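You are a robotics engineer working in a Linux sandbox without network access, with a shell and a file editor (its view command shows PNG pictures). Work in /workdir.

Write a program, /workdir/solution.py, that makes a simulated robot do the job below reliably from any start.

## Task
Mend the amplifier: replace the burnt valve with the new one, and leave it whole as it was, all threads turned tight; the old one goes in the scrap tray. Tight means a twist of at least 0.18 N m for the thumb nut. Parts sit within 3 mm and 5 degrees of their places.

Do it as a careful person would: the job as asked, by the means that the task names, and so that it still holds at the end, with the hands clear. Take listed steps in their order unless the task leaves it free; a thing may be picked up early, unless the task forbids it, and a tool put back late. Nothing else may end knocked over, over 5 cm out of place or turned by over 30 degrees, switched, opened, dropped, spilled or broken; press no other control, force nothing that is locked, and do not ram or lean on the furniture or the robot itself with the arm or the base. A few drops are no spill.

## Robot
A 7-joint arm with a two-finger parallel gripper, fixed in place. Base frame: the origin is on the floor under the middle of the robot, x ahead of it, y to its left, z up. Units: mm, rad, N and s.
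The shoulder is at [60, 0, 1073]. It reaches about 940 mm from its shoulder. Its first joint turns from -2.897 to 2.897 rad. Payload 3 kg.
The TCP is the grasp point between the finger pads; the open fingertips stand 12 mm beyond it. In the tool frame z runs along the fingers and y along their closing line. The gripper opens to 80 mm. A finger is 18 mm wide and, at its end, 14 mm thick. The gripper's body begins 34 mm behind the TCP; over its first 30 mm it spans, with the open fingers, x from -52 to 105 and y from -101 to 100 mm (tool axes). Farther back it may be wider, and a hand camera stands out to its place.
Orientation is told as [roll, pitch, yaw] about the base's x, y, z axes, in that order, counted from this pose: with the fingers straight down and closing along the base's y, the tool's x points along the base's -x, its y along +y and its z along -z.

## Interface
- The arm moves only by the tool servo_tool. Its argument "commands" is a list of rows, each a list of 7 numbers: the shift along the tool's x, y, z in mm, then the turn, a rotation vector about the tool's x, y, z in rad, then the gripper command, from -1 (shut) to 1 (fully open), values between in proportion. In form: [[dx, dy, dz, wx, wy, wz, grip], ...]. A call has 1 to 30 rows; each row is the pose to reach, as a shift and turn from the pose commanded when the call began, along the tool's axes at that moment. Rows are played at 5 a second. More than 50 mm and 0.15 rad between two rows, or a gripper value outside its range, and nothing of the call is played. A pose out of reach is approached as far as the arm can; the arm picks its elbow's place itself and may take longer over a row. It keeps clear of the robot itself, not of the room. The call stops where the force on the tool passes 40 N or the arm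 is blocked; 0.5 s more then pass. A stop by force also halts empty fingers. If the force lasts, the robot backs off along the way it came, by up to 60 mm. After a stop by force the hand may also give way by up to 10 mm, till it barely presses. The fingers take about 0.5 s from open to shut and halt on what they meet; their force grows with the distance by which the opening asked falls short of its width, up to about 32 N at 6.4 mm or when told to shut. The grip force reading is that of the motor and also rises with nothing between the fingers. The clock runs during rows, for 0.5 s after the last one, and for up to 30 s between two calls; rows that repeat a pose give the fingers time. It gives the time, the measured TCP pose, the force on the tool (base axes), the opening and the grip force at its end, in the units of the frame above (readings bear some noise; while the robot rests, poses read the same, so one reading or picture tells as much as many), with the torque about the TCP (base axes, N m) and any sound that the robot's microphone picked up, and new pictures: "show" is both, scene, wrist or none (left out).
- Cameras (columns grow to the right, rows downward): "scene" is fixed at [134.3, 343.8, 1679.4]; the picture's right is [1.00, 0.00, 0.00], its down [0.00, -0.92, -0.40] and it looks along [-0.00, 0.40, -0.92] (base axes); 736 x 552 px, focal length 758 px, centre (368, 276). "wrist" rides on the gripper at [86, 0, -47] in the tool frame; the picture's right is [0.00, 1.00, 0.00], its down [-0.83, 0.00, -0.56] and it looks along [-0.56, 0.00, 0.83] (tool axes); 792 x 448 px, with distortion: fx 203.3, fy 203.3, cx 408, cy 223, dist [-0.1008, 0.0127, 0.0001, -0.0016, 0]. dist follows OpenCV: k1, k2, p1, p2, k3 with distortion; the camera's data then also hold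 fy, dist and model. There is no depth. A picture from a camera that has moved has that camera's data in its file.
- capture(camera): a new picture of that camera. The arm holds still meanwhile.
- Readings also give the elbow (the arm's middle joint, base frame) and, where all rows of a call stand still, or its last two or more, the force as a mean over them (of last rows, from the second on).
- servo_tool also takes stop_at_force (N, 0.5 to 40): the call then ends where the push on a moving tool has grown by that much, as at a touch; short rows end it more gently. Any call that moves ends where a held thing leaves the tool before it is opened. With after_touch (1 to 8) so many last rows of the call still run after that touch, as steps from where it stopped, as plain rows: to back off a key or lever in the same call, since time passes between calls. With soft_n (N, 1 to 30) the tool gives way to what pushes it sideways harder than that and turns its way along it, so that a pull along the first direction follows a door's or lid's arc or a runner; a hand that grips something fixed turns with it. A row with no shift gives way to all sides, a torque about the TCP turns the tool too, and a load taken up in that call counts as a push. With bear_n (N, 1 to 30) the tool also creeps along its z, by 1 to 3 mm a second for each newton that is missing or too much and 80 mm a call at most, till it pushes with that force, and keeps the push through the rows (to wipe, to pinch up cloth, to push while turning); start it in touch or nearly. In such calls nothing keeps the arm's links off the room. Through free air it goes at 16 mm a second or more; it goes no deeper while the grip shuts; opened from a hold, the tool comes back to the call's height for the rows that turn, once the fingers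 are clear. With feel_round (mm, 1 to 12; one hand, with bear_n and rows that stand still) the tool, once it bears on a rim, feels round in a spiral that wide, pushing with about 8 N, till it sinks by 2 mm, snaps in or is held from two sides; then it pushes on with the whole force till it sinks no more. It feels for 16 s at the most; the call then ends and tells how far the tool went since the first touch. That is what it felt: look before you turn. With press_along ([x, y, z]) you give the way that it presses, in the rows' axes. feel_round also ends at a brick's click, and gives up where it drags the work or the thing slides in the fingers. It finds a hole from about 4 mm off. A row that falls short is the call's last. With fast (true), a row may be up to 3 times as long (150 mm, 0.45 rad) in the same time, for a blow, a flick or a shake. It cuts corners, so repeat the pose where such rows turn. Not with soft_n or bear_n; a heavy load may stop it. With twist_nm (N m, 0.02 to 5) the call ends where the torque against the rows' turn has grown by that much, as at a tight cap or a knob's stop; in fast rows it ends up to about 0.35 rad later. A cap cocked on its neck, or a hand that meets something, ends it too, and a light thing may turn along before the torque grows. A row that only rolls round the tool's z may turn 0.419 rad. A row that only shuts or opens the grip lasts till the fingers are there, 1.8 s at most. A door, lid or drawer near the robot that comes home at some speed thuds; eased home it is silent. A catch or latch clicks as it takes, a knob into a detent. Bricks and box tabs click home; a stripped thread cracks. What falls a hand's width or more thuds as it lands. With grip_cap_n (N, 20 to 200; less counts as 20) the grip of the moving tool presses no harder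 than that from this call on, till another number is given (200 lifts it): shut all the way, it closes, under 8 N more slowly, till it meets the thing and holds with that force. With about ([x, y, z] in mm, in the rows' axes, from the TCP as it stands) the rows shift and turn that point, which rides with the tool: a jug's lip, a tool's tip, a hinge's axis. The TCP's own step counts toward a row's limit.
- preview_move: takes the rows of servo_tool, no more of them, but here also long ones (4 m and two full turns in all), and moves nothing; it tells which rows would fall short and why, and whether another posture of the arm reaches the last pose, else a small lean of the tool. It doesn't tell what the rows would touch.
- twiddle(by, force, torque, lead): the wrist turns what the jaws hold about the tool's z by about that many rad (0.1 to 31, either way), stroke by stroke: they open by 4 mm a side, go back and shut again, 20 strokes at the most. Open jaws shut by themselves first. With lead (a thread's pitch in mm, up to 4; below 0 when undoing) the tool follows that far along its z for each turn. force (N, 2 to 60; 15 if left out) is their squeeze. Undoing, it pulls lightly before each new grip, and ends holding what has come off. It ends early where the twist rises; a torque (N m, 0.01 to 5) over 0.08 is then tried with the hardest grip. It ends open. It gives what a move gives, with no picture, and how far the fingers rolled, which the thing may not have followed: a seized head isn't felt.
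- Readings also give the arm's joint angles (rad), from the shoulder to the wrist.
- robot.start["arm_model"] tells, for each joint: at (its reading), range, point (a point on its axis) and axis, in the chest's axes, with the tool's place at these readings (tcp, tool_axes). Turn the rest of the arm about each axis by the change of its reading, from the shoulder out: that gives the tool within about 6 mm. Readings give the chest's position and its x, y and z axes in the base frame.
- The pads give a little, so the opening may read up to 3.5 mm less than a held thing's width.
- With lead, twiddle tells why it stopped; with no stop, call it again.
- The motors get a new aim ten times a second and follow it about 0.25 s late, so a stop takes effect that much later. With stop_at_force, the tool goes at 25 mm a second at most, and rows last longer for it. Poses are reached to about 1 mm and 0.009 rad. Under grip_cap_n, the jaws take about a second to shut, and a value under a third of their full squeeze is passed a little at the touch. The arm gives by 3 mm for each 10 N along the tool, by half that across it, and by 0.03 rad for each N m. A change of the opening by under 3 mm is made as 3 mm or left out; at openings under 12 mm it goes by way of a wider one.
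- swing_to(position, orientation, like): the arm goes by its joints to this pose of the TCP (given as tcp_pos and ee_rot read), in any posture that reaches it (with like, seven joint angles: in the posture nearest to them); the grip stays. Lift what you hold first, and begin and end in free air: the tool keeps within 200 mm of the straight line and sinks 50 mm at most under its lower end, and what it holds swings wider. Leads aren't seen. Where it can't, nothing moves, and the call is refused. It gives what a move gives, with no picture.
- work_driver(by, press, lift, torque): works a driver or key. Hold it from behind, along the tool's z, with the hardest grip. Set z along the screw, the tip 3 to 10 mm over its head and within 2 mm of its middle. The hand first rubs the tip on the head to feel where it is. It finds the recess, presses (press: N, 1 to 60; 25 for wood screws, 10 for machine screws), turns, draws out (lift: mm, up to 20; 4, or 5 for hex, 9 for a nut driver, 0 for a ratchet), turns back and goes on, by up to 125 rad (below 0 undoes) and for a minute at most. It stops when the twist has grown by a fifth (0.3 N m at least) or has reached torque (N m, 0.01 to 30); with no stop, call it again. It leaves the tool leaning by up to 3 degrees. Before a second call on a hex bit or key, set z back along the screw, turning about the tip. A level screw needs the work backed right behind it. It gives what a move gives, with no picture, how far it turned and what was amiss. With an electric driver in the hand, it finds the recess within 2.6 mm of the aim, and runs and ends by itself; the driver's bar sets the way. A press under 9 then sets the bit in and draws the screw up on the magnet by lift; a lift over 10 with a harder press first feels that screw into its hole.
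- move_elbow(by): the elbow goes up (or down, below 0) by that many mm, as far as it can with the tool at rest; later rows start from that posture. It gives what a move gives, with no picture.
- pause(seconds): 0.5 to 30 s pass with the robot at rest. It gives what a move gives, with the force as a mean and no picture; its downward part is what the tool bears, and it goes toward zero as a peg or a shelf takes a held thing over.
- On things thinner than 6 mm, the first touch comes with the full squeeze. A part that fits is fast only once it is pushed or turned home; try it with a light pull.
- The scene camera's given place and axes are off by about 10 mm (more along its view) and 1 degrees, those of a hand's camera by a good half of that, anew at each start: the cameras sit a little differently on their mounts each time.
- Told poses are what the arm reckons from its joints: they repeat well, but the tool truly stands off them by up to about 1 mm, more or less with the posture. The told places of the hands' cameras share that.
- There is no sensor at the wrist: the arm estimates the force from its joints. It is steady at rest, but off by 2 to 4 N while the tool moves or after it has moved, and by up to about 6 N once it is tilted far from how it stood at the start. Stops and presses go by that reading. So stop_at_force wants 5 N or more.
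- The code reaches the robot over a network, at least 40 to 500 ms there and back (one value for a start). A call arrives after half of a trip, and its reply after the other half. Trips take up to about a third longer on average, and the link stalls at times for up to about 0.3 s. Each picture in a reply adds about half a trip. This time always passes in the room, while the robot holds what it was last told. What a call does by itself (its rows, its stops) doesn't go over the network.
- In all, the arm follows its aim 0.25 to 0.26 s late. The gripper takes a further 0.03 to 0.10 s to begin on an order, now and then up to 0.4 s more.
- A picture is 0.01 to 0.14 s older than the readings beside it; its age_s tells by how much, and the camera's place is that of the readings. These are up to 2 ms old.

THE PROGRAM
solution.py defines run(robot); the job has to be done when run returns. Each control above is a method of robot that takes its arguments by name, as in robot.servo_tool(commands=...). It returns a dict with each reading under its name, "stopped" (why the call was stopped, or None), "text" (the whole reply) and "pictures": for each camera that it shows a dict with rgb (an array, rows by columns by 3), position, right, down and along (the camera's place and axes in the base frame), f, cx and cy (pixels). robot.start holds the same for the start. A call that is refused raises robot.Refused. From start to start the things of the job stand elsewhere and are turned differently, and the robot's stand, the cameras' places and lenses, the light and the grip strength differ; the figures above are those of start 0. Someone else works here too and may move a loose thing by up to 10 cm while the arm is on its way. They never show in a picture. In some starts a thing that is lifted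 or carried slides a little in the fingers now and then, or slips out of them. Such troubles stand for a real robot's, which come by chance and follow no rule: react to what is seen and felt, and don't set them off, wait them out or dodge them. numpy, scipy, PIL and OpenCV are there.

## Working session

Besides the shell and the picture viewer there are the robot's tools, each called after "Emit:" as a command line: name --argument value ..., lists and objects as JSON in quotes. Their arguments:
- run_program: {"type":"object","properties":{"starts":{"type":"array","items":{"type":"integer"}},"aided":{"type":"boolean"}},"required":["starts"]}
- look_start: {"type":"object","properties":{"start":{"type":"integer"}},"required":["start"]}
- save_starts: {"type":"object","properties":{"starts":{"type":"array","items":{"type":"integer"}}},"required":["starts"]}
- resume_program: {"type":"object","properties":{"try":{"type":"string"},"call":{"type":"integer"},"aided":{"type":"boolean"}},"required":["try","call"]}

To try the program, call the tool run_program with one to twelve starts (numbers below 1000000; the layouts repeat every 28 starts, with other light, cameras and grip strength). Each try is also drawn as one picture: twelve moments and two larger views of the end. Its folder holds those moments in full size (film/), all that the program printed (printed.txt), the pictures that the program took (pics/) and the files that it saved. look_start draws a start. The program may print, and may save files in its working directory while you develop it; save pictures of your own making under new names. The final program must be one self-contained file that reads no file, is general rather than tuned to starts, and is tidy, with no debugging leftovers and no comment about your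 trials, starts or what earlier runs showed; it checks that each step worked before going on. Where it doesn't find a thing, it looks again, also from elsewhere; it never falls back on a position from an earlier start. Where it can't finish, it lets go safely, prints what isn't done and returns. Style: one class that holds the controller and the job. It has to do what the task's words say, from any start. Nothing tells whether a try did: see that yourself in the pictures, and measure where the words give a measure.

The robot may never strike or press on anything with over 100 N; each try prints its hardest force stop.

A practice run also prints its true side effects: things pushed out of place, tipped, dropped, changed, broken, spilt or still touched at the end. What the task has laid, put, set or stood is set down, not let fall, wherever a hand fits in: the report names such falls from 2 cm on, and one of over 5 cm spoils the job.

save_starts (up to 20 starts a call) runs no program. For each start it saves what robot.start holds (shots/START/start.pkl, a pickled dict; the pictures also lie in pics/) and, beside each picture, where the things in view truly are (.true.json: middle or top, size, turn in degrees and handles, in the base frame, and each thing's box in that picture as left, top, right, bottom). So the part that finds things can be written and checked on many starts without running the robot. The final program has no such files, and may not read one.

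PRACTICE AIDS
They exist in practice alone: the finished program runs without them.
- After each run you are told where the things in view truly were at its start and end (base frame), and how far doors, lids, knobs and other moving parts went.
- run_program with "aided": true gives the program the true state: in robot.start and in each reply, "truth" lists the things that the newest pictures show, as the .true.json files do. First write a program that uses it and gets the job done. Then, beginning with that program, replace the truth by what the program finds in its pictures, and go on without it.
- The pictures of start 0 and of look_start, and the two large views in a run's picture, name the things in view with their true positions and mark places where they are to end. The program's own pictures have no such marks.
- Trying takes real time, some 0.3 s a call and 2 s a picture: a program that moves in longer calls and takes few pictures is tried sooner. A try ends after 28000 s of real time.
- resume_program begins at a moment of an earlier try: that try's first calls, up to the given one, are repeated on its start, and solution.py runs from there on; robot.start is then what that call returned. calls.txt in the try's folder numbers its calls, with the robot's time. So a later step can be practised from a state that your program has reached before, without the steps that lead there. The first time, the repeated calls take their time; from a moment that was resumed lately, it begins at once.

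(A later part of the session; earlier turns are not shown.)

View /workdir/v/a.png

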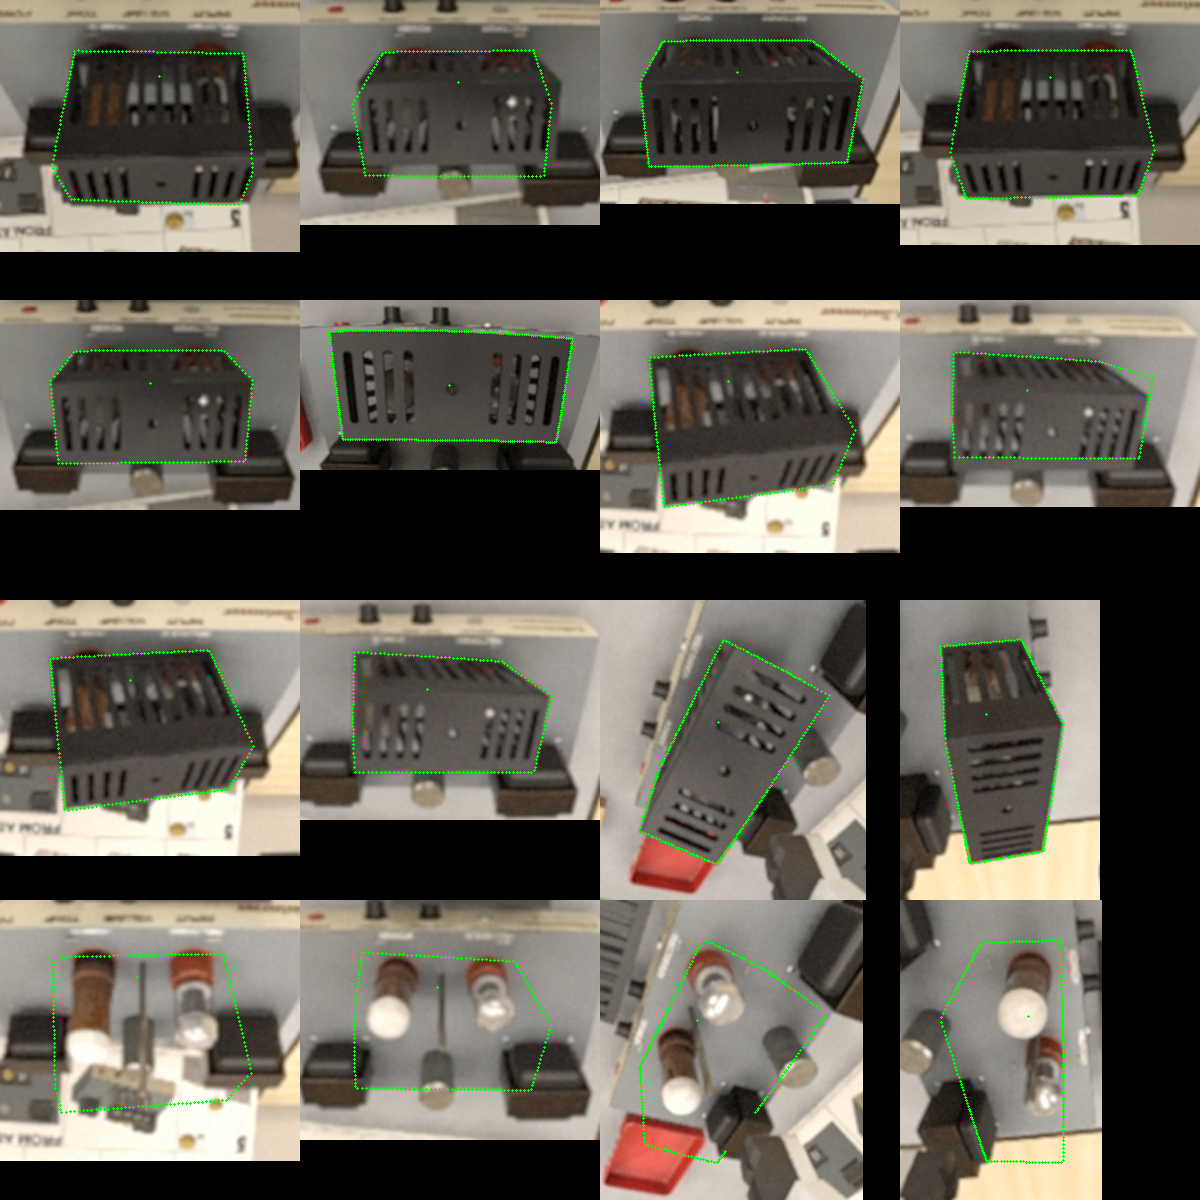

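```bash
cd /workdir; ls; wc -l dev/p1.py dev/p2.py dev/p3.py; cat dev/build.sh; cat /tmp/t.py
```

```text
dev
pics
runs
shots
solution.py
start0
v
  257 dev/p1.py
  201 dev/p2.py
 1044 dev/p3.py
 1502 total
#!/bin/bash
cd /workdir; cat dev/p1.py dev/p2.py dev/p3.py > dev/sol.py
if [ "$1" = final ]; then cp dev/sol.py solution.py; else cat dev/sol.py dev/wrap.py $1 > solution.py; fi
python -c "import solution" && wc -l dev/sol.py
import sys; sys.path.insert(0,'dev')
from snap import *
ims=[]
def perch(m,name,views,seed=0):
    part=PARTS[name]; pose=SEATS[name]; rng=np.random.default_rng(seed)
    for size in (1,.5,.25):
        pivot=shift(*carry(pose,part.blocks[-1].pose[:3,3]))
        trials=np.array([pivot@motion(x)@inv(pivot)@pose for x in rng.normal(size=(3000,6))*size*(4,4,10,.12,.12,.07)])
        pose=search_outlines(views,pose,trials,part.faces,placed(inv(pose),AMPLIFIER))
    return m.refine(name,pose,views,(4,3,2),True)
for run,calls in (('043_start67',(81,83)),('043_start67',(77,81,83,85,87)),('050_start66',(0,1)),('050_start66',(0,1,2,3)),('052_start66',(0,1,2,3))):
    P=load(run); m=snap('043_start67' if '67' in run else '043_start66',72)
    V=[p.v for k,p in enumerate(P) if p.call in calls or len(P)<9 and k in calls]; t=[p.truth['valve cage'] for p in P if 'valve cage' in p.truth][-1]
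    print(run,len(V),t['centre'],t['yaw'],t['tilt'])
    for seed in range(3):
        t0=time.time(); pose,sh=perch(m,'cage',V,seed); print('  ',round(sh,2),carry(m.frame@pose,(0,0,46)),np.degrees(rotvec(pose)),round(time.time()-t0,1))
    ims+=[draw(v,v.eye@pose,CAGE.faces,size=300) for v in V[:4]]
sheet(ims,4)
```

```bash
cd /workdir; cat dev/p1.py
```

```text
"""Replaces the amplifier's burnt valve.

Units are mm, rad and N. Poses are 4 x 4 matrices. Once the amplifier is found, all work is done in
its frame: the origin is on the bench under the stud, x to the right, y to the back and z up.
"""
import itertools
import math
from types import SimpleNamespace

import cv2
import numpy as np
from numpy.linalg import inv, norm
from scipy.ndimage import uniform_filter1d
from scipy.spatial.transform import Rotation

DARK, YELLOW, RED, WOOD, BEIGE = (-1 / 3, -1 / 3, -1 / 3), (.5, .5, -1), (1, -.5, -.5), (1, 0, -1), (.5, .5, -.7)


def shift(x=0., y=0., z=0.):
    pose = np.eye(4)
    pose[:3, 3] = x, y, z
    return pose


def turn(x=0., y=0., z=0.):
    pose = np.eye(4)
    pose[:3, :3] = cv2.Rodrigues(np.array([x, y, z], float))[0]
    return pose


def motion(six):
    return shift(*six[:3]) @ turn(*six[3:6])


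def rotvec(pose):
    return Rotation.from_matrix(pose[:3, :3]).as_rotvec()


def carry(pose, points):
    return np.asarray(points, float) @ pose[:3, :3].T + pose[:3, 3]


def block(x, y, z, pose=np.eye(4)):
    """A box with the given extents along the axes of a pose."""
    low, high = np.sort(np.array([x, y, z], float)).T
    return SimpleNamespace(pose=pose @ shift(*(low + high) / 2), half=(high - low) / 2)


def placed(pose, blocks):
    return [SimpleNamespace(pose=pose @ b.pose, half=b.half) for b in blocks]


def corners(box):
    return carry(box.pose, box.half * list(itertools.product((-1, 1), repeat=3)))


def lathe(*profile):
    """The vertices of a round solid, from (radius, height) pairs."""
    angle = np.linspace(0, 2 * math.pi, 48, endpoint=False)
    return np.vstack([np.c_[r * np.cos(angle), r * np.sin(angle), np.full(48, z)] for r, z in profile])


def hidden(points, blocks, margin):
    """Which points, given in a camera's frame, lie behind one of the boxes."""
    covered = np.zeros(len(points), bool)
    for box in blocks:
        back = inv(box.pose)
        eye = back[:3, 3]
        ray = carry(back, points) - eye + 1e-9
        near, far = (-box.half - margin - eye) / ray, (box.half + margin - eye) / ray
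        enter, leave = np.minimum(near, far).max(1), np.maximum(near, far).min(1)
        covered |= (enter < leave) & (leave > 0) & (enter < 1 - 4 * (margin + 1) / norm(ray, axis=1))
    return covered


def project(view, points):
    """The pixels of points given in the camera's frame."""
    k1, k2, p1, p2, k3 = view.dist
    x, y = (points[:, :2] / np.maximum(points[:, 2:], 1)).T
    r = x * x + y * y
    gain = 1 + r * (k1 + r * (k2 + r * k3))
    bent = np.c_[x * gain + 2 * p1 * x * y + p2 * (r + 2 * x * x), y * gain + p1 * (r + 2 * y * y) + 2 * p2 * x * y]
    return bent * view.focal + view.centre


def in_frame(view, pixels):
    return ((pixels > 2) & (pixels < np.array(view.rgb.shape[1::-1]) - 3)).all(-1)


def colours(view, pixels):
    """The colours at an array (rows, columns, 2) of pixel positions."""
    return cv2.remap(view.rgb, pixels.astype(np.float32), None, cv2.INTER_LINEAR, borderMode=cv2.BORDER_REPLICATE)


def outline(view, pose, solid, blockers):
    """Points along the silhouette of a convex solid, their pixels, outward normals and whether they are in sight."""
    seen = carry(pose, solid)
    flat = seen[:, :2] / np.maximum(seen[:, 2:], 1) * view.focal
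    ring = cv2.convexHull(flat.astype(np.float32), returnPoints=False).ravel()
    ring = np.r_[ring, ring[0]]
    run = np.r_[0, np.cumsum(norm(np.diff(project(view, seen[ring]).clip(-500, 1500), axis=0), axis=1))]
    stations = np.linspace(0, run[-1], int(np.clip(run[-1] / 2, 12, 300)), endpoint=False)
    points, ahead = (np.stack([np.interp(stations + step, run, axis) for axis in solid[ring].T], 1) for step in (0, .3))
    seen = carry(pose, points)
    pixels = project(view, seen)
    tangent = project(view, carry(pose, ahead)) - pixels
    free = in_frame(view, pixels) & (seen[:, 2] > 5) & ~hidden(seen, view.hand, 3)
    free &= ~hidden(seen, placed(pose, blockers), 1)
    return points, pixels, tangent[:, ::-1] * [1, -1] / (norm(tangent, axis=1, keepdims=True) + 1e-9), free


def find_edges(view, pixels, normals, tint, reach):
    """How far along each normal the nearest strong edge lies, and its contrast.

    The tint weighs red, green and blue so that the inside scores higher than the outside;
    without one, any change of colour counts.
    """
    steps = np.arange(-reach - 1.5, reach + 1.6, .5)
    profile = colours(view, pixels[:, None] + normals[:, None] * steps[:, None])
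    profile = uniform_filter1d(profile, 3, axis=0, mode='wrap')
    drop = profile[:, :-4] + profile[:, 1:-3] - profile[:, 3:-1] - profile[:, 4:]
    response = norm(drop, axis=2) / 3.5 if tint is None else drop @ np.array(tint) / 2
    level = uniform_filter1d(profile.max(2), 5, axis=1)[:, 2:-2] + 20 if tint == DARK else 1
    steps = steps[2:-2]
    peak = (response[:, 1:-1] >= response[:, :-2]) & (response[:, 1:-1] >= response[:, 2:])
    score = peak * np.sqrt((response / level)[:, 1:-1].clip(0)) * np.exp(-.5 * (steps[1:-1] / reach) ** 2)
    rows, best = np.arange(len(pixels)), score.argmax(1) + 1
    before, top, after = (response[rows, best + k] for k in (-1, 0, 1))
    offset = steps[best] + .25 * np.clip((after - before) / (2 * top - before - after + 1e-6), -1, 1)
    return offset, top * (score.max(1) > 0)


def fit_outlines(views, pose_in, faces, spread, reaches, blockers=()):
    """Adjusts parameters till a model's outlines lie on the edges in the views.

    pose_in(x, view) is the model's pose in the view's camera frame, faces are (solid, tint) pairs,
    spread is how far each parameter is expected from 0 and reaches are the search ranges in pixels.
    Returns the parameters and the share of the visible outline that lies on an edge.
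    """
    spread = np.array(spread, float)
    x = np.zeros(len(spread))
    for reach in reaches:
        marks = []
        for view in views:
            pose = pose_in(x, view)
            for solid, tint in faces:
                points, pixels, normals, free = outline(view, pose, solid, blockers)
                offset, contrast = find_edges(view, pixels, normals, tint, reach)
                goal = (pixels * normals).sum(1) + offset
                marks.append((view, points[free], normals[free], goal[free], ((contrast[free] - 3) / 12).clip(0, 1)))
        weight = np.concatenate([mark[4] for mark in marks])
        if weight.sum() < 8:
            return x, 0.

        def misses(trial):
            poses = {id(view): pose_in(trial, view) for view in views}
            return np.concatenate([(project(view, carry(poses[id(view)], points)) * normals).sum(1) - goal
                                   for view, points, normals, goal, _ in marks])

        for _ in range(4):
            miss = misses(x)
            slope = np.stack([(misses(x + step) - miss) * 100 for step in np.diag(spread) / 100], 1)
            trust = weight / (1 + (miss / (reach / 4)) ** 2)
            x = x - spread * np.linalg.solve((slope.T * trust) @ slope + np.eye(len(x)),
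                                             slope.T @ (trust * miss) + x / spread)
    return x, float(np.mean((abs(miss) < 1) & (weight > .2)))


def search_outlines(views, pose, trials, faces, blockers=()):
    """Of many trial poses near a model's pose, the one whose outlines run best along edges in the views."""
    support = np.zeros(len(trials))
    for view, (solid, tint) in itertools.product(views, faces):
        points, _, normals, free = outline(view, view.eye @ pose, solid, blockers)
        if free.sum() > 3:
            some = np.flatnonzero(free)[::math.ceil(free.sum() / 40)]
            seen = (view.eye @ trials @ np.c_[points[some], np.ones(len(some))].T)[:, :3].transpose(0, 2, 1)
            pixels = project(view, seen.reshape(-1, 3)).reshape(len(trials), -1, 2)
            across = normals[some] * max(1.3, 1.2 * view.focal[0] / norm(seen.mean((0, 1))))
            drop = np.log((colours(view, pixels - across) + 15) / (colours(view, pixels + across) + 15))
            support += np.tanh((norm(drop, axis=2) / 1.7 if tint is None else drop @ np.array(tint)) / .3).mean(1)
    return trials[support.argmax()]


def jiggles(pivot, step=2., turn_step=.05):
    """A grid of small motions in the x-y plane of a pose, turning about its origin."""
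    shifts = np.array([shift(x * step, y * step) for x in range(-5, 6) for y in range(-5, 6)])
    turns = np.array([turn(z=k * turn_step) for k in range(-7, 8)])
    return pivot @ (shifts[:, None] @ turns).reshape(-1, 4, 4) @ inv(pivot)


def ground_plan(view, height, area, cell):
    """The picture laid on a level plane, the plane's points, and which of them the camera sees."""
    x, y = np.meshgrid(np.arange(*area[0], cell), np.arange(*area[1], cell))
    points = np.stack([x, y, np.full(x.shape, height)], -1)
    seen = carry(view.eye, points.reshape(-1, 3))
    pixels = project(view, seen)
    valid = in_frame(view, pixels) & (seen[:, 2] > 5) & ~hidden(seen, view.hand, 3)
    return colours(view, pixels.reshape(*x.shape, 2)), points, valid.reshape(x.shape)


def shade(rgb, tint):
    """One value per pixel: the darkness, or how strongly the tint's colour shows."""
    if tint == DARK:
        return -np.log(2 * rgb.max(-1) - rgb.min(-1) + 20)
    if tint == RED:
        return (rgb[..., 0] - 1.9 * rgb[..., 1]).clip(0) / (rgb.max(-1) + 25)
    return (np.minimum(rgb[..., 0], 1.3 * rgb[..., 1]) - 1.15 * rgb[..., 2]).clip(0) / (rgb.max(-1) + 25)


def slopes(image):
    return np.nan_to_num(np.stack(np.gradient(image), -1))


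def match_plan(image, valid, patches, yaws, cell, noise):
    """Scores a pattern of (x range, y range, value) patches at every cell of a plan, by its values and
    by the direction of its edges. Returns the best score and its yaw for each cell."""
    def correlate(a, b):
        return cv2.filter2D(a.astype(np.float32), -1, b.astype(np.float32), borderType=cv2.BORDER_CONSTANT)

    size = int(max(math.hypot(max(map(abs, x)), max(map(abs, y))) for x, y, _ in patches) / cell) + 1
    grid = np.mgrid[-size:size + 1, -size:size + 1] * cell
    edges = slopes(np.where(valid, image, np.nan))
    edges /= norm(edges, axis=2, keepdims=True) + noise / 3
    image = (image - np.median(image[valid])).clip(-noise) * valid
    scores = []
    for yaw in yaws:
        u, v = grid[1] * math.cos(yaw) + grid[0] * math.sin(yaw), grid[0] * math.cos(yaw) - grid[1] * math.sin(yaw)
        pattern = np.full(u.shape, np.nan)
        for (x0, x1), (y0, y1), value in patches:
            pattern[(u >= x0) & (u <= x1) & (v >= y0) & (v <= y1)] = value
        share, rim = np.isfinite(pattern) / np.isfinite(pattern).sum(), slopes(pattern)
        rim /= norm(rim, axis=2, keepdims=True) + .05
        pattern = np.nan_to_num((pattern - np.nanmean(pattern)) / np.nanstd(pattern))
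        variance = correlate(image ** 2, share) - correlate(image, share) ** 2
        values = correlate(image, share * pattern) / np.sqrt(variance.clip(0) + noise ** 2)
        directions = sum(correlate(edges[..., k], rim[..., k]) for k in (0, 1)) / norm(rim, axis=2).sum()
        scores.append(np.sqrt(values.clip(0) * directions.clip(0)) * valid)
    return np.max(scores, 0), np.asarray(yaws)[np.argmax(scores, 0)]


def peaks(score, count, least):
    """The cells of the highest separate maxima."""
    rows, columns = np.nonzero((score >= cv2.dilate(score, np.ones((15, 15), np.uint8))) & (score > least))
    return [(rows[k], columns[k]) for k in np.argsort(-score[rows, columns])[:count]]


def likeness(view, pose, solids, tint):
    """How well a model, painted as (convex solid, value) pairs in their order, matches a tint round it in a view."""
    hulls = [cv2.convexHull(project(view, carry(view.eye @ pose, solid)).astype(np.float32)) for solid, _ in solids]
    corner = np.vstack(hulls).min(0)[0].round() - 6
    columns, rows = (np.vstack(hulls).max(0)[0] - corner + 6).astype(int).clip(max=200)
    painted = np.zeros((rows, columns), np.uint8)
    for hull, (_, value) in zip(hulls, solids):
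        cv2.fillConvexPoly(painted, ((hull - corner) * 16).astype(np.int32), 255 * value, cv2.LINE_AA, 4)
    seen = shade(colours(view, np.stack(np.meshgrid(range(columns), range(rows)), -1) + corner), tint)
    seen = seen.clip(max=np.median(seen[painted > 200]) * .8)
    return np.mean((seen - seen.mean()) * (painted - painted.mean())) / (seen.std() * painted.std() + 1e-6)
```

```bash
cd /workdir; cat dev/p2.py
```

```text
def skin(blocks, spacing):
    """Points spread over the faces of boxes."""
    clouds = []
    for box in blocks:
        axes = [np.linspace(-1, 1, int(2 * half / spacing) + 2) for half in box.half]
        grid = np.stack(np.meshgrid(*axes), -1).reshape(-1, 3)
        clouds.append(carry(box.pose, grid[abs(grid).max(1) == 1] * box.half))
    return np.vstack(clouds)


def clearance(points, blocks):
    """The least distance from points to boxes, negative inside one."""
    least = 99.
    for box in blocks:
        outside = abs(carry(inv(box.pose), points)) - box.half
        outside = outside[outside.max(1) < max(least, 0)]
        if len(outside):
            least = min(least, (norm(outside.clip(0), axis=1) + outside.max(1).clip(max=0)).min())
    return least


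def rod(radius, heights):
    """Boxes that together nearly fill an upright cylinder."""
    return [block((-.87 * radius, .87 * radius), (-radius / 2, radius / 2), heights, turn(z=k * math.pi / 3))
            for k in range(3)]


def between_pads(pose):
    """A part's pose in the tool frame, once the flat pads have centred and squared it."""
    y, z = (0, math.copysign(1, pose[1, 1]), 0), pose[:3, 2] * (1, 0, 1) / norm(pose[[0, 2], 2])
    squared = shift(pose[0, 3], 0, pose[2, 3])
    squared[:3, :3] = np.c_[np.cross(y, z), y, z]
    return squared


def upright_tilt(pose):
    """The tilt of the hand at which a part stands upright, from the part's pose in the tool frame."""
    return math.atan2(pose[0, 2], -pose[2, 2])


def overhead(x, y, z, yaw, tilt=0.):
    """A tool pose with the fingers down and the camera looking toward yaw."""
    return shift(x, y, z) @ turn(z=yaw) @ turn(y=tilt) @ FINGERS_DOWN


def valve_grip(at, slope=0., short=0., roll=0., flip=0):
    """A tool pose across a valve, that far from its foot and short of its axis. The fingers slope toward the foot,
    and the camera is on the dome's side unless the hand is flipped."""
    return (shift(z=at) @ turn(z=math.pi + roll) @ shift(x=short) @ turn(y=-math.pi / 2 - slope)
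            @ turn(z=flip * math.pi))


def finger_blocks(opening):
    return [block((-9, 9), (side * (opening / 2 + inner), side * (opening / 2 + outer)), z) for side in (-1, 1)
            for inner, outer, z in ((0, 14, (-10, FINGERTIP)), (2, 23, (-22, -10)), (6, 31, (-34, -22)))]


def hand_points(opening):
    return np.vstack([skin(finger_blocks(opening), 4), HAND_BODY])


def lying(x, y, floor, yaw):
    """The pose of a valve on its side."""
    return shift(x, y, floor + VALVE.level) @ turn(z=yaw) @ VALVE.rest


def brownness(view, pose):
    """The ratio of red to blue in a valve's glass, against that of the whole picture."""
    seen = view.eye @ pose
    across = np.cross(seen[:3, 2], seen[:3, 3])
    glass = [carry(seen, (0, 0, z)) + across * k / norm(across) for z in range(44, 72, 2) for k in range(-6, 7, 3)]
    inside, whole = (np.median((rgb[..., 0] + 8) / (rgb[..., 2] + 8))
                     for rgb in (colours(view, project(view, np.array(glass))[None]), view.rgb))
    return inside / whole


def nut_solids(seen):
    """The nut as a camera sees it, given its pose in the camera's frame: brass, with the nearer end of its bore."""
    return [(KNURL, 1), (COLLAR, 1), (lathe((2.4, 16 if seen[:3, 2] @ seen[:3, 3] < 0 else 0)), 0)]


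def middle(name, pose):
    """The point by which a thing's place is reckoned."""
    return (pose @ inv(PARTS[name].rest))[:3, 3]


def on_bench(points):
    """How far the points stay inside the free part of the bench."""
    low, high = np.transpose(FREE_BENCH)
    return min((points[:, :2] - low).min(), (high - points[:, :2]).min())


FINGERS_DOWN = turn(y=math.pi)
CAMERA_AT, FINGERTIP = (86, 0, -47), 12
PALM = block((-52, 6), (-101, 101), (-110, -37))
HAND_BODY = np.vstack([
    skin([block((-54, 34), (-103, 103), (-70, -32)), block((34, 110), (-24, 24), (-70, -32))], 10),
    skin([block((-54, 34), (-103, 103), (-110, -70)), block((-55, 55), (-55, 55), (-230, -110))], 25)])
TILT_RANGE = (-.5, .87)  # how far the hand can tilt with its fingertips on the bench
MAST = (-159, 180)  # where the robot's own mast stands, in the base frame
LOOKOUT, UPRIGHT = (-.3, 0, 2.1, 0, 1.3, 0), (-.1, 0, .4, 0, .3, 0)  # postures, without the first joint

# The amplifier and its surroundings.
DECK, CAGE_TOP, CRUISE = 58, 150, 290
SOCKET = shift(36, 0, 47)
SEATS = {'nut': shift(z=CAGE_TOP), 'cage': shift(z=DECK), 'burnt valve': SOCKET, 'new valve': SOCKET}
THREAD_PITCH, THREAD_LENGTH, TIGHT = .8, 5.5, .18
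THREAD_ANGLE = THREAD_LENGTH / THREAD_PITCH * math.tau
AMPLIFIER = [block((-135, 135), (-38, 122), (0, DECK)), block((2, 60), (-56, -38), (0, 44)),
             block((64, 118), (64, 112), (DECK, 106)), block((-124, -54), (62, 114), (DECK, 120)),
             block((-14, 14), (74, 102), (DECK, 110)), block((-50, -22), (-14, 14), (DECK, 128))]
STUD = block((-2.5, 2.5), (-2.5, 2.5), (DECK, 163))
BENCH = block((-700, 900), (-210, 500), (-60, 0))
NEIGHBOURS = block((465, 900), (-210, 300), (0, 50))
FREE_BENCH = ((-165, 430), (-195, 115))
SEARCH_AREA = ((-200, 480), (-240, 200))

# Places for the hand camera: x, y, z, yaw and, for some, tilt.
OVERVIEW, FRONT_VIEW = (0, -150, 370, 1.57), (0, -250, 250, 1.57, -.5)
BENCH_VIEWS = [(20, -130, 300, 1.57), (290, -130, 300, 1.57)]
SPARE_VIEWS = [(150, -200, 280, 1.57), (340, 20, 280, 3.), (-110, -120, 280, .6), (90, 40, 320, 3.75),
               (-70, 50, 310, -.7)]
CALIBRATION_VIEWS = [(-110, -70, 290, .3), FRONT_VIEW, (120, -30, 290, 3.), (80, 60, 310, 3.9),
                     (-30, -20, 310, 1.57, .35), (-70, 50, 310, -.7)] + BENCH_VIEWS

# How the hand holds the parts, and the room that it needs at the tray and at a lying valve.
NUT_HOLD, CAGE_HOLD, VALVE_HOLD = 17, 77, valve_grip(65, .14)
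TRAY_ROOM = skin([block((-80, 80), (-60, 60), (0, 55)), block((-70, 70), (-110, 110), (50, 120)),
                  block((-150, 150), (-35, 35), (50, 120))], 15)
VALVE_ROOM = np.vstack([carry(hold, hand_points(44)[::3]) for hold in (VALVE_HOLD, valve_grip(45, flip=1))])

# Holds on the loose nut, each with a cost: the plain ones, and for tight corners those with the very tips or a lean.
NUT_HOLDS = ([(overhead(0, 0, NUT_HOLD, 0, tilt), 0) for tilt in (*TILT_RANGE, -.25, 0, .3, .65)]
             + [(overhead(math.copysign(9, tilt), 0, NUT_HOLD, 0, tilt), 25) for tilt in (*TILT_RANGE, .65)]
             + [(overhead(0, 0, NUT_HOLD + 1, 0) @ turn(x=lean), 15) for lean in (-.13, .13)])

# Holds on a lying valve, each with a cost: those fit for the socket, others that lift it, and those on its crown.
READY_HOLDS = [(valve_grip(at, slope, 1.5), abs(at - 63) / 8 + abs(slope - .14) * 10)
               for at in (60, 63, 66, 69) for slope in (.08, .14)]
LIFTING_HOLDS, CROWN_HOLDS = (
    [(valve_grip(at, slope, short, roll, flip), abs(at - 45) / 20 + abs(slope) * 4 + abs(roll) * 10)
     for at in (21, 40, 47, 54, 61, 68, 75) for slope in (-.3, -.15, 0, .15, .3) for flip in (0, 1)
     for short, roll in depths] for depths in ([(3, 0), (6, -.15), (6, .15)], [(17, 0), (10, -.35), (10, .35)]))

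VALVE_BASE, VALVE_PLATE = (lathe((16, 11), (16, 32)), DARK), (lathe((8.5, 40), (8.5, 74)), DARK)
VALVE_DOME = (lathe((14.3, 77), *[(14.3 * math.cos(a), 80 + 12 * math.sin(a)) for a in np.linspace(0, 1.5, 8)]), None)
KNURL, COLLAR = lathe((12.4, 6), (12.4, 16)), lathe((6.7, 0), (6.7, 6))
NUT_RESTS = [(0, 11), (math.pi, 5), (.65, 12.3), (math.pi / 2, 12.4)]  # tilt, and height of the knurl's middle
CAGE_BLOCK = block((-60, 60), (-27, 27), (0, 92))
HOLDER_BLOCK = block((-30, 30), (-30, 30), (0, 18))

# A thing fills its blocks and shows the outlines of its faces, unless its core hides them. From above it shows
# a pattern in its tint, at a level over what it rests on; rest is its pose seen from the pattern's middle.
# Standoffs say how far above and beside it the camera goes for a close look. Grip is the opening asked to hold it:
# only a little under its width, so that the fingers can't fling it away should it slip. Loose is the opening that
# goes round it, and berth is the place near which it is best set aside.
VALVE = SimpleNamespace(
    grip=21, blocks=[block((-10, 10), (-10, 10), (0, 11)), block((-14, 14), (-15, 15), (11, 91))],
    faces=[VALVE_BASE, VALVE_PLATE, VALVE_DOME], standoffs=[(210, 45), (260, 45)],
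    core=rod(14.5, (12, 31)) + rod(7, (33, 76)) + rod(12.5, (78, 84)),
    tint=DARK, level=15.5, rest=turn(y=math.pi / 2 + .035) @ shift(z=-40.5), yaws=np.radians(range(0, 360, 10)),
    pattern=[((-44, 56), (-23, 23), 0), ((-38, -29), (-9, 9), .45), ((-10, 35), (-13.5, 13.5), .25),
             ((-30, -8), (-16, 16), 1), ((-8, 36), (-10, 10), .55), ((-7, -1), (-6, 6), .3)])
NUT = SimpleNamespace(
    grip=20.5, loose=38, berth=(90, -120), blocks=[block((-11, 11), (-11, 11), (0, 16))], faces=[(KNURL, YELLOW)],
    core=[], standoffs=[(150, 100), (200, 125), (250, 145)], tint=YELLOW, level=11, rest=shift(z=-11), yaws=[0.],
    pattern=[((-21, 21), (-21, 21), 0), ((-13, 13), (-6, 6), 1), ((-6, 6), (-13, 13), 1), ((-10, 10), (-10, 10), 1)])
CAGE = SimpleNamespace(
    grip=50, loose=74, berth=(-90, -120), blocks=[CAGE_BLOCK], faces=[(corners(CAGE_BLOCK), DARK)], core=[],
    standoffs=[(205, 45)], tint=DARK, level=85, rest=shift(z=-85), yaws=np.radians(range(0, 180, 6)),
    pattern=[((-76, 76), (-42, 42), 0), ((-62, 62), (-29, 29), 1)])
TRAY = SimpleNamespace(
    blocks=[block((-75, 75), (-55, 55), (0, 2))] + [block((70 * k, 75 * k), (-55, 55), (0, 30)) for k in (-1, 1)]
    + [block((-75, 75), (50 * k, 55 * k), (0, 30)) for k in (-1, 1)],
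    faces=[(np.vstack([lathe((13, 0), (14.5, 30)) + [60 * a, 40 * b, 0] for a in (-1, 1) for b in (-1, 1)]), RED)],
    core=[], standoffs=[(268, 45)], tint=RED, level=22, rest=shift(z=-22), yaws=np.radians(range(0, 180, 6)),
    pattern=[((-90, 90), (-70, 70), 0), ((-75, 75), (-55, 55), 1)])
HOLDER = SimpleNamespace(
    blocks=[HOLDER_BLOCK], faces=[(corners(HOLDER_BLOCK), WOOD)], core=[],
    tint=WOOD, level=16, rest=shift(z=-16), yaws=np.radians(range(0, 90, 10)),
    pattern=[((-42, 42), (-42, 42), 0), ((-30, 30), (-30, 30), 1), ((-9, 9), (-9, 9), np.nan)])
PARTS = {'cage': CAGE, 'tray': TRAY, 'holder': HOLDER, 'new valve': VALVE, 'burnt valve': VALVE, 'nut': NUT}

# The outlines that show of a part between the fingers. The new valve's base is dark only on its top rim.
HELD_FACES = {'cage': CAGE.faces, 'nut': NUT.faces + [(lathe((2.4, 16)), DARK)],
              'burnt valve': [VALVE_BASE, VALVE_DOME], 'new valve': [(lathe((16, 31)), DARK), VALVE_DOME]}

# The closed amplifier as it shows in a picture: its outlines, and patches with their darkness.
CLOSED_CAGE = placed(shift(z=DECK), [CAGE_BLOCK])
AMPLIFIER_FACES = [(KNURL + [0, 0, CAGE_TOP], YELLOW), (corners(CLOSED_CAGE[0]), DARK),
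                   (corners(block((-135, 135), (-38, 122), (DECK, DECK))), None),
                   (corners(block((-135, 135), (-38, -38), (8, DECK))), BEIGE)]
AMPLIFIER_SHADES = np.array([
    (a, b, z, darkness) for x, y, z, darkness in (
        ((-55, 55), (18, 24), CAGE_TOP, 1), ((-55, 55), (-24, -18), CAGE_TOP, 1), ((-57, -30), (-24, 24), CAGE_TOP, 1),
        ((30, 57), (-24, 24), CAGE_TOP, 1), ((68, 114), (74, 100), 106, 1), ((-120, -58), (74, 100), 120, 1),
        ((85, 130), (-33, 30), DECK, 0), ((-130, -85), (-33, 30), DECK, 0), ((-50, -20), (108, 118), DECK, 0),
        ((25, 55), (108, 118), DECK, 0), ((-125, 125), (-38, -38), 50, -.3), ((-125, 125), (-90, -70), 0, -.2))
    for a in np.linspace(*x, 6) for b in np.linspace(*y, 3)])
```

```bash
cd /workdir; sed -n 1,360p dev/p3.py
```

```text
class Mender:
    """Controls the arm and does the job."""

    def __init__(self, robot):
        self.robot = robot
        self.reply = robot.start
        self.arm = robot.start['arm_model']
        self.limits = np.array(self.arm['range'])
        self.chest = shift(*robot.start['chest position']) @ np.block(
            [[np.array(robot.start['chest axes']).T, np.zeros((3, 1))], [np.zeros((1, 3)), 1]])
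        self.frame = np.eye(4)             # the amplifier in the robot's base frame
        self.mount = np.eye(4)             # the hand camera's true pose, seen from its told pose
        self.bias = np.eye(4)              # the shift that makes what it shows agree with what the hand felt
        self.opening = 80.                 # the opening last asked of the jaws
        self.side = None                   # how the hand comes at the valve socket
        self.touches = 0                   # how often the fingers have centred on the screwed-on nut
        self.home = {}                     # the poses of cage and valve as the hand found them on the amplifier
        self.where = {}                    # the poses of the things that are not in the hand
        self.lost = {'new valve', 'tray'}  # the things that have to be looked for
        self.mounted = {'nut', 'cage', 'burnt valve'}
        self.fitted = set()                # those of the mounted parts that were put on and checked
        self.scrapped = False              # whether the burnt valve lies in the tray
        self.snapped = False               # whether the valve was heard to snap home
        self.held = None                   # the name of the part in the hand
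        self.in_hand = None                # its pose in the tool frame

    # ---- Readings

    @property
    def tool(self):
        pose = shift(*self.reply['tcp_pos'])
        pose[:3, :3] = Rotation.from_euler('xyz', self.reply['ee_rot']).as_matrix()
        return inv(self.frame) @ pose @ FINGERS_DOWN

    @property
    def load(self):
        """The pose of the part in the hand."""
        return self.tool @ self.in_hand

    @property
    def gripping(self):
        return self.reply['grip_width'] > self.opening + 1.8

    def view(self, picture, on_hand=True, of_load=False):
        told = shift(*picture['position'])
        told[:3, :3] = Rotation.from_matrix(np.array([picture[k] for k in ('right', 'down', 'along')]).T).as_matrix()
        eye = inv(self.bias @ told @ self.mount if on_hand else told) @ self.frame
        hand = finger_blocks(self.reply['grip_width']) + [PALM]
        if self.held and not of_load:
            hand += placed(self.in_hand, PARTS[self.held].blocks)
        return SimpleNamespace(
            rgb=picture['rgb'].astype(np.float32), told=told, eye=eye,
            focal=np.array([picture['f'], picture.get('fy', picture['f'])]),
            centre=np.array([picture['cx'], picture['cy']]), dist=picture.get('dist', [0.] * 5),
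            hand=placed(eye @ self.tool, hand) if on_hand else [])

    def look(self, camera='wrist', of_load=False):
        return self.view(self.robot.capture(camera=camera)['pictures'][camera], camera == 'wrist', of_load)

    # ---- The arm's kinematics

    def links(self, joints):
        """The tool's pose, and each joint's axis and a point on it."""
        pose, axes, points = inv(self.frame) @ self.chest, [], []
        for angle, at, axis, point in zip(joints, self.arm['at'], self.arm['axis'], self.arm['point']):
            axes.append(pose[:3, :3] @ axis)
            points.append(carry(pose, point))
            step = turn(*np.multiply(axis, angle - at))
            step[:3, 3] = point - step[:3, :3] @ point
            pose = pose @ step
        tool = shift(*self.arm['tcp'])
        tool[:3, :3] = np.array(self.arm['tool_axes']).T
        return pose @ tool, np.array(axes), np.array(points)

    @property
    def shoulder(self):
        return carry(inv(self.frame) @ self.chest, self.arm['point'][0])

    def outward(self, x, y):
        """The direction from the shoulder to a place."""
        return math.atan2(y - self.shoulder[1], x - self.shoulder[0])

    def raised(self, pose, height):
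        """A tool pose lifted to a height, and moved outward where the elbow could not fold enough."""
        lift = max(0, height - pose[2, 3])
        way = (carry(pose, (0, 0, -210)) - self.shoulder)[:2]
        return shift(*way / norm(way) * np.clip(370 - norm(way), 0, lift * .6), lift) @ pose

    def posture(self, goal, seed=None):
        """Joint angles that reach a pose well inside their ranges, or None."""
        middle, half = self.limits.mean(1), np.ptp(self.limits, axis=1) / 2
        x, y, _ = (self.frame @ goal)[:3, 3] - self.chest[:3, 3] - self.arm['point'][0]
        wrists = [0] if goal[2, 2] < -.7 else [-1.8, 1.8]
        seeds = [[math.atan2(y, x), .3, 0, 1.9, wrist, .9, roll] for wrist in wrists for roll in (-2.7, -.8, 1.1)]
        best, least = None, np.inf
        for joints in np.array(seeds if seed is None else [seed], float):
            for step in range(45):
                tool, axes, points = self.links(joints)
                miss = np.r_[(goal - tool)[:3, 3] / 300, rotvec(goal @ inv(tool))]
                slope = np.vstack([np.cross(axes, tool[:3, 3] - points).T / 300, axes.T])
                inverse = slope.T @ inv(slope @ slope.T + 1e-3 * np.eye(6))
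                strain = (joints - middle) / half
                relax = (-strain ** 9 * [1, 1, 1, 0, 1, 1, 1] - [0, 0, .4 * joints[2], 0, 0, 0, 0]) * .4 * (step < 36)
                change = inverse @ miss + relax - inverse @ (slope @ relax)
                joints = np.clip(joints + change / max(1, abs(change).max() / .4), *(self.limits + [.03, -.03]).T)
            cost = (strain ** 10).sum() + .1 * joints[2] ** 2
            if norm(miss) < .003 and cost < least:
                best, least = joints, cost
        return best

    def arm_points(self, joints):
        """Points on the forearm and wrist."""
        tool, _, points = self.links(joints)
        spine = np.vstack([np.linspace(points[3], points[5], 8), np.linspace(points[5], carry(tool, (0, 0, -210)), 3)])
        ball = np.array([p for p in itertools.product((-1, 0, 1), repeat=3) if any(p)])
        return (spine[:, None] + 62 * ball / norm(ball, axis=1, keepdims=True)).reshape(-1, 3)

    def ease(self, pose):
        """How far the joints stay from their limits, and the elbow from lying over, on the way down to a pose.
        0 if the pose is out of reach."""
        hover = shift(z=45) @ pose
        joints = self.posture(hover)
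        if joints is None:
            return 0.
        way = [self.posture(at, joints) for at in (pose, *(self.raised(hover, hover[2, 3] + z) for z in (60, 160)))]
        if any(q is None for q in way):
            return 0.
        way = np.array(way + [joints])
        return min(abs(way[..., None] - self.limits).min(), max(.01, 1 - abs(way[:, 2]).max()))

    def choose(self, options):
        """Of (score, tool poses, result) options, the result of the best that the arm reaches, at ease if it can."""
        ranked, strained = sorted(options, key=lambda option: -option[0]), None
        for _, poses, result in ranked[:30] + ranked[30::len(ranked) // 90 + 1]:
            ease = min(map(self.ease, poses))
            if ease > .15:
                return result
            if ease and strained is None:
                strained = result
        return strained

    def obstacles(self, *ignored):
        """Boxes round all that stands on the bench and behind it."""
        behind = max([128.] + [max(corners(b)[:, 1]) + 5 for b in self.blocks_of('tray')])
        leaflet = block((-300, 900), (0, 200), (0, 310), shift(y=behind) @ turn(x=-.45))
        things = [b for name in self.where if name not in ignored for b in self.blocks_of(name)]
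        return AMPLIFIER + [STUD, NEIGHBOURS, leaflet] + things

    def blocks_of(self, name):
        return placed(self.where[name], PARTS[name].blocks) if name in self.where else []

    # ---- Motion

    def play(self, rows, **options):
        """Plays rows of shifts and turns in the tool frame. Returns whether they ran to their end."""
        commands = [[*map(float, row), self.opening / 40 - 1] for row in rows]
        self.reply = self.robot.servo_tool(commands=commands, **options)
        self.snapped |= 'snap' in self.reply['text']
        return not self.reply['stopped']

    def jaws(self, opening):
        self.opening = float(opening)
        self.play(np.zeros((2, 6)))

    def nudge(self, x=0., y=0., z=0., yaw=0., **options):
        """A small step from the commanded pose, along the amplifier's axes."""
        axes = self.tool[:3, :3].T
        return self.play([np.r_[axes @ (x, y, z), axes @ (0, 0, yaw)]], **options)

    def move(self, goal, step=30., **options):
        """Goes straight to a pose. Returns whether nothing stopped the arm."""
        for _ in range(8):
            way = inv(self.tool) @ goal
            way = np.r_[way[:3, 3], rotvec(way)]
            count = max(1, math.ceil(max(norm(way[:3]) / step, norm(way[3:]) / .14)))
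            if not self.play([way * k / count for k in range(1, min(count, 30) + 1)], **options):
                return False
            if count <= 30:
                break
        return True

    def miss(self, goal):
        """How far the tool is from a pose, with a degree counted as a millimetre."""
        way = inv(self.tool) @ goal
        return max(norm(way[:3, 3]), math.degrees(norm(rotvec(way))))

    def arrive(self, goal, within=1.5):
        """Goes straight to a pose through free air and settles there."""
        for _ in range(4):
            if self.miss(goal) < within or not self.move(goal):
                break
        self.check_grip()
        if self.miss(goal) > 4:
            raise RuntimeError('the arm could not reach its goal')

    def feel(self, goal, force=8., step=1.5):
        """Creeps to a pose. Returns whether something stopped the hand twice at the same place."""
        last = None
        for _ in range(5):
            if self.move(goal, step, stop_at_force=force):
                self.check_grip()
                return False
            self.check_grip()
            if last is not None and norm((self.tool - last)[:3, 3]) < 1:
                break
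            last = self.tool
        return True

    def rise(self, height):
        if self.tool[2, 3] < height - 3:
            self.move(shift(z=height - self.tool[2, 3]) @ self.tool)
        self.check_grip()

    def swing(self, joints, goal=None):
        """Goes to a posture with all joints turning evenly, in legs that are short enough to keep to that way.
        A goal is the exact pose at which to end."""
        start = np.array(self.reply['joint angles'])
        legs = math.ceil(abs((joints - start) * [1, 1, 1, 1, 1, 1, .4]).max() + 1e-6)
        for leg, like in enumerate(np.linspace(start, joints, legs + 1)[1:], 1):
            pose = self.links(like)[0] if goal is None or leg < legs else goal
            end = self.frame @ pose
            self.reply = self.robot.swing_to(
                position=end[:3, 3].tolist(), like=like.tolist(),
                orientation=Rotation.from_matrix((end @ FINGERS_DOWN)[:3, :3]).as_euler('xyz').tolist())
            self.check_grip()
            if self.miss(pose) > 10:
                raise RuntimeError('the arm was stopped on its way')

    def leave_mast(self):
        """Takes the forearm away from the robot's mast, if it is near. From behind the mast it comes over the top."""
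        elbow, wrist = carry(self.frame, self.links(self.reply['joint angles'])[2])[[3, 5]] @ (1, 1j, 0)
        mast = (complex(*MAST) - elbow) * abs(wrist - elbow) / (wrist - elbow)  # along the forearm, and to its left
        if mast.real < 100 or mast.imag > 100:
            return
        behind = mast.imag < 20
        self.move(shift(*self.shoulder) @ turn(z=.3 if behind else -.3) @ shift(*-self.shoulder) @ self.tool)
        if behind:
            aside = np.array(self.reply['joint angles']) + (.3, 0, 0, 0, 0, 0, 0)
            for joints in (aside, np.where((1, 0, 1, 0, 0, 0, 1), aside, (0, *UPRIGHT)), (1, *UPRIGHT), (1, *LOOKOUT)):
                self.swing(np.array(joints))

    def cross_to(self, goal, joints):
        """Goes up and swings over to above a pose, at the lowest height that clears everything.
        Returns whether there was such a way."""
        blocks, points = self.obstacles() + [BENCH], hand_points(self.reply['grip_width'])[::3]
        if self.held:
            points = np.vstack([points, carry(self.in_hand, skin(PARTS[self.held].blocks, 10))])
        lowest = min(self.tool[2, 3], goal[2, 3])
        ends = [(self.tool, self.reply['joint angles']), (goal, joints)]
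        tops = list(ends)
        for height in np.arange(lowest, max(lowest + 1, CRUISE + 150), 25):
            for k, (pose, seed) in enumerate(ends):
                above = self.posture(self.raised(pose, height), seed)
                tops[k] = tops[k] if above is None else (self.raised(pose, height), above)
            if any(clearance(np.vstack([carry(self.links(q)[0], points), self.arm_points(q)]), blocks) < 22
                   for q in np.linspace(tops[0][1], tops[1][1], 25)):
                continue
            gaps = [[clearance(carry(pose, points), blocks) for pose in np.linspace(end[0], top[0], 10)]
                    for end, top in zip(ends, tops)]
            if all(min(gap) > min(gap[0] - 3, 10) for gap in gaps):
                if self.miss(tops[0][0]) > 3:
                    self.move(tops[0][0])
                    self.check_grip()
                self.swing(tops[1][1], tops[1][0])
                return True
        return False

    def travel(self, goal, joints=None, within=1.5):
        """Goes to a pose from above, if need be by way of the middle of the bench."""
        joints = self.posture(goal, joints)
        if joints is None:
            raise RuntimeError('a pose is out of reach')
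        if not self.cross_to(goal, joints):
            via = overhead(80, 0, CRUISE + 50, self.outward(80, 0))
            if not (self.cross_to(via, self.posture(via)) and self.cross_to(goal, joints)):
                raise RuntimeError('there is no free way to a pose')
        self.arrive(goal, within)

    def look_from(self, x, y, z, yaw, tilt=0.):
        """A picture with the hand camera at that place, or None if it can't get there."""
        for change in (0, .5, -.5):
            goal = shift(x, y, z) @ overhead(0, 0, 0, yaw + change, tilt) @ shift(*np.negative(CAMERA_AT))
            gap = clearance(carry(goal, hand_points(self.opening)), self.obstacles())
            if gap > 15 and self.posture(goal) is not None:
                self.travel(goal)
                return self.look()
        return None

    def look_round(self, spots):
        return [view for view in (self.look_from(*spot) for spot in spots) if view]

    def look_at(self, name, place):
        """Up to two close pictures of a thing, from different sides."""
        yaws, views = self.outward(*place[:2]) + np.array([-.6, .6, -1.5, 1.5, -2.4, 2.4]), []
        for (height, aside), yaw in itertools.product(PARTS[name].standoffs, yaws):
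            eye = place + (-aside * math.cos(yaw), -aside * math.sin(yaw), height)
            if len(views) < 2 and not hidden((place - eye)[None], placed(shift(*-eye), self.screens(name)), 0)[0]:
                views += self.look_round([(*eye, yaw)])
        return views

    # ---- Finding the amplifier

    def spot_amplifier(self, view):
        """The amplifier's pose in the view's frame of reference, or None. It shows by its nut on the dark cage."""
        eye = inv(view.eye)[:3, 3]
        level = (inv(self.frame) @ self.chest)[2, 3] - 170
        reach = (eye[2] - level) * 1.6
        rgb, points, valid = ground_plan(view, level, [(c - reach, c + reach) for c in eye[:2]], 3)
        score, _ = match_plan(shade(rgb, YELLOW), valid, NUT.pattern, NUT.yaws, 3, .05)
        best, highest = None, .5
        darkness = AMPLIFIER_SHADES[:, 3]
        for cell in peaks(score, 10, .25):
            poses = [shift(*eye + (points[cell] - eye) * scale) @ turn(z=yaw) @ shift(z=-CAGE_TOP - 12)
                     for scale in np.linspace(.7, 1.3, 19) for yaw in np.radians(range(0, 360, 5))]
            pixels = np.array([project(view, carry(view.eye @ pose, AMPLIFIER_SHADES[:, :3])) for pose in poses])
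            seen = shade(colours(view, pixels), DARK)
            match = seen @ (darkness - darkness.mean()) / len(darkness) / darkness.std() / np.sqrt(seen.var(1) + .01)
            if match.max() > .4:
                guess = poses[match.argmax()]
                x, share = fit_outlines([view], lambda x, v: v.eye @ guess @ shift(*x[:3]) @ turn(z=x[3]),
                                        AMPLIFIER_FACES, [30, 30, 60, .1], (12, 8, 4, 2), AMPLIFIER + CLOSED_CAGE)
                if share > highest:
                    best, highest = guess @ shift(*x[:3]) @ turn(z=x[3]), share
        return best

    def sightings(self):
        """Yields poses of the amplifier in the base frame, as both cameras show it during a sweep of the arm."""
        self.leave_mast()
        for azimuth in (None, 1.4, .7, 0, -.7, -1.4):
            self.frame, self.where = np.eye(4), {}
            if azimuth is not None:
                self.rise(self.shoulder[2] + 50)
                self.swing(np.array((azimuth, *LOOKOUT)))
            poses = [self.spot_amplifier(self.look(camera)) for camera in ('scene', 'wrist')]
            yield from [pose for pose in poses if pose is not None]

    def find_amplifier(self):
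        """Makes the amplifier the frame of reference."""
        self.side, self.bias, self.lost = None, np.eye(4), {'new valve', 'tray'}
        for self.frame in self.sightings():
            self.where = {name: SEATS[name] for name in self.mounted}
            view = self.look_from(*OVERVIEW)
            pose = view and self.spot_amplifier(view)
            if pose is not None and norm(pose[:3, 3]) < 120:
                self.frame = self.frame @ pose
                if self.calibrate([view] + self.look_round(CALIBRATION_VIEWS)):
                    return self.plan_side()
        raise RuntimeError('the amplifier was not found')

    def calibrate(self, views):
        """Fits the amplifier's pose and the hand camera's mount to views from all round. Returns whether they agree."""
        share = 0
        for count, reaches in ((1, (20, 10)), (2, (10, 6)), (4, (5, 3, 2, 2))):
            x, share = fit_outlines(
                views, lambda x, v: inv(v.told @ self.mount @ motion(x)) @ self.frame @ shift(*x[6:9]) @ turn(z=x[9]),
                AMPLIFIER_FACES[:count], [5] * 3 + [.01] * 3 + [10] * 3 + [.05], reaches, AMPLIFIER + CLOSED_CAGE)
            self.mount, self.frame = self.mount @ motion(x), self.frame @ shift(*x[6:9]) @ turn(z=x[9])
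        if share < .6 or len(views) < 5:
```

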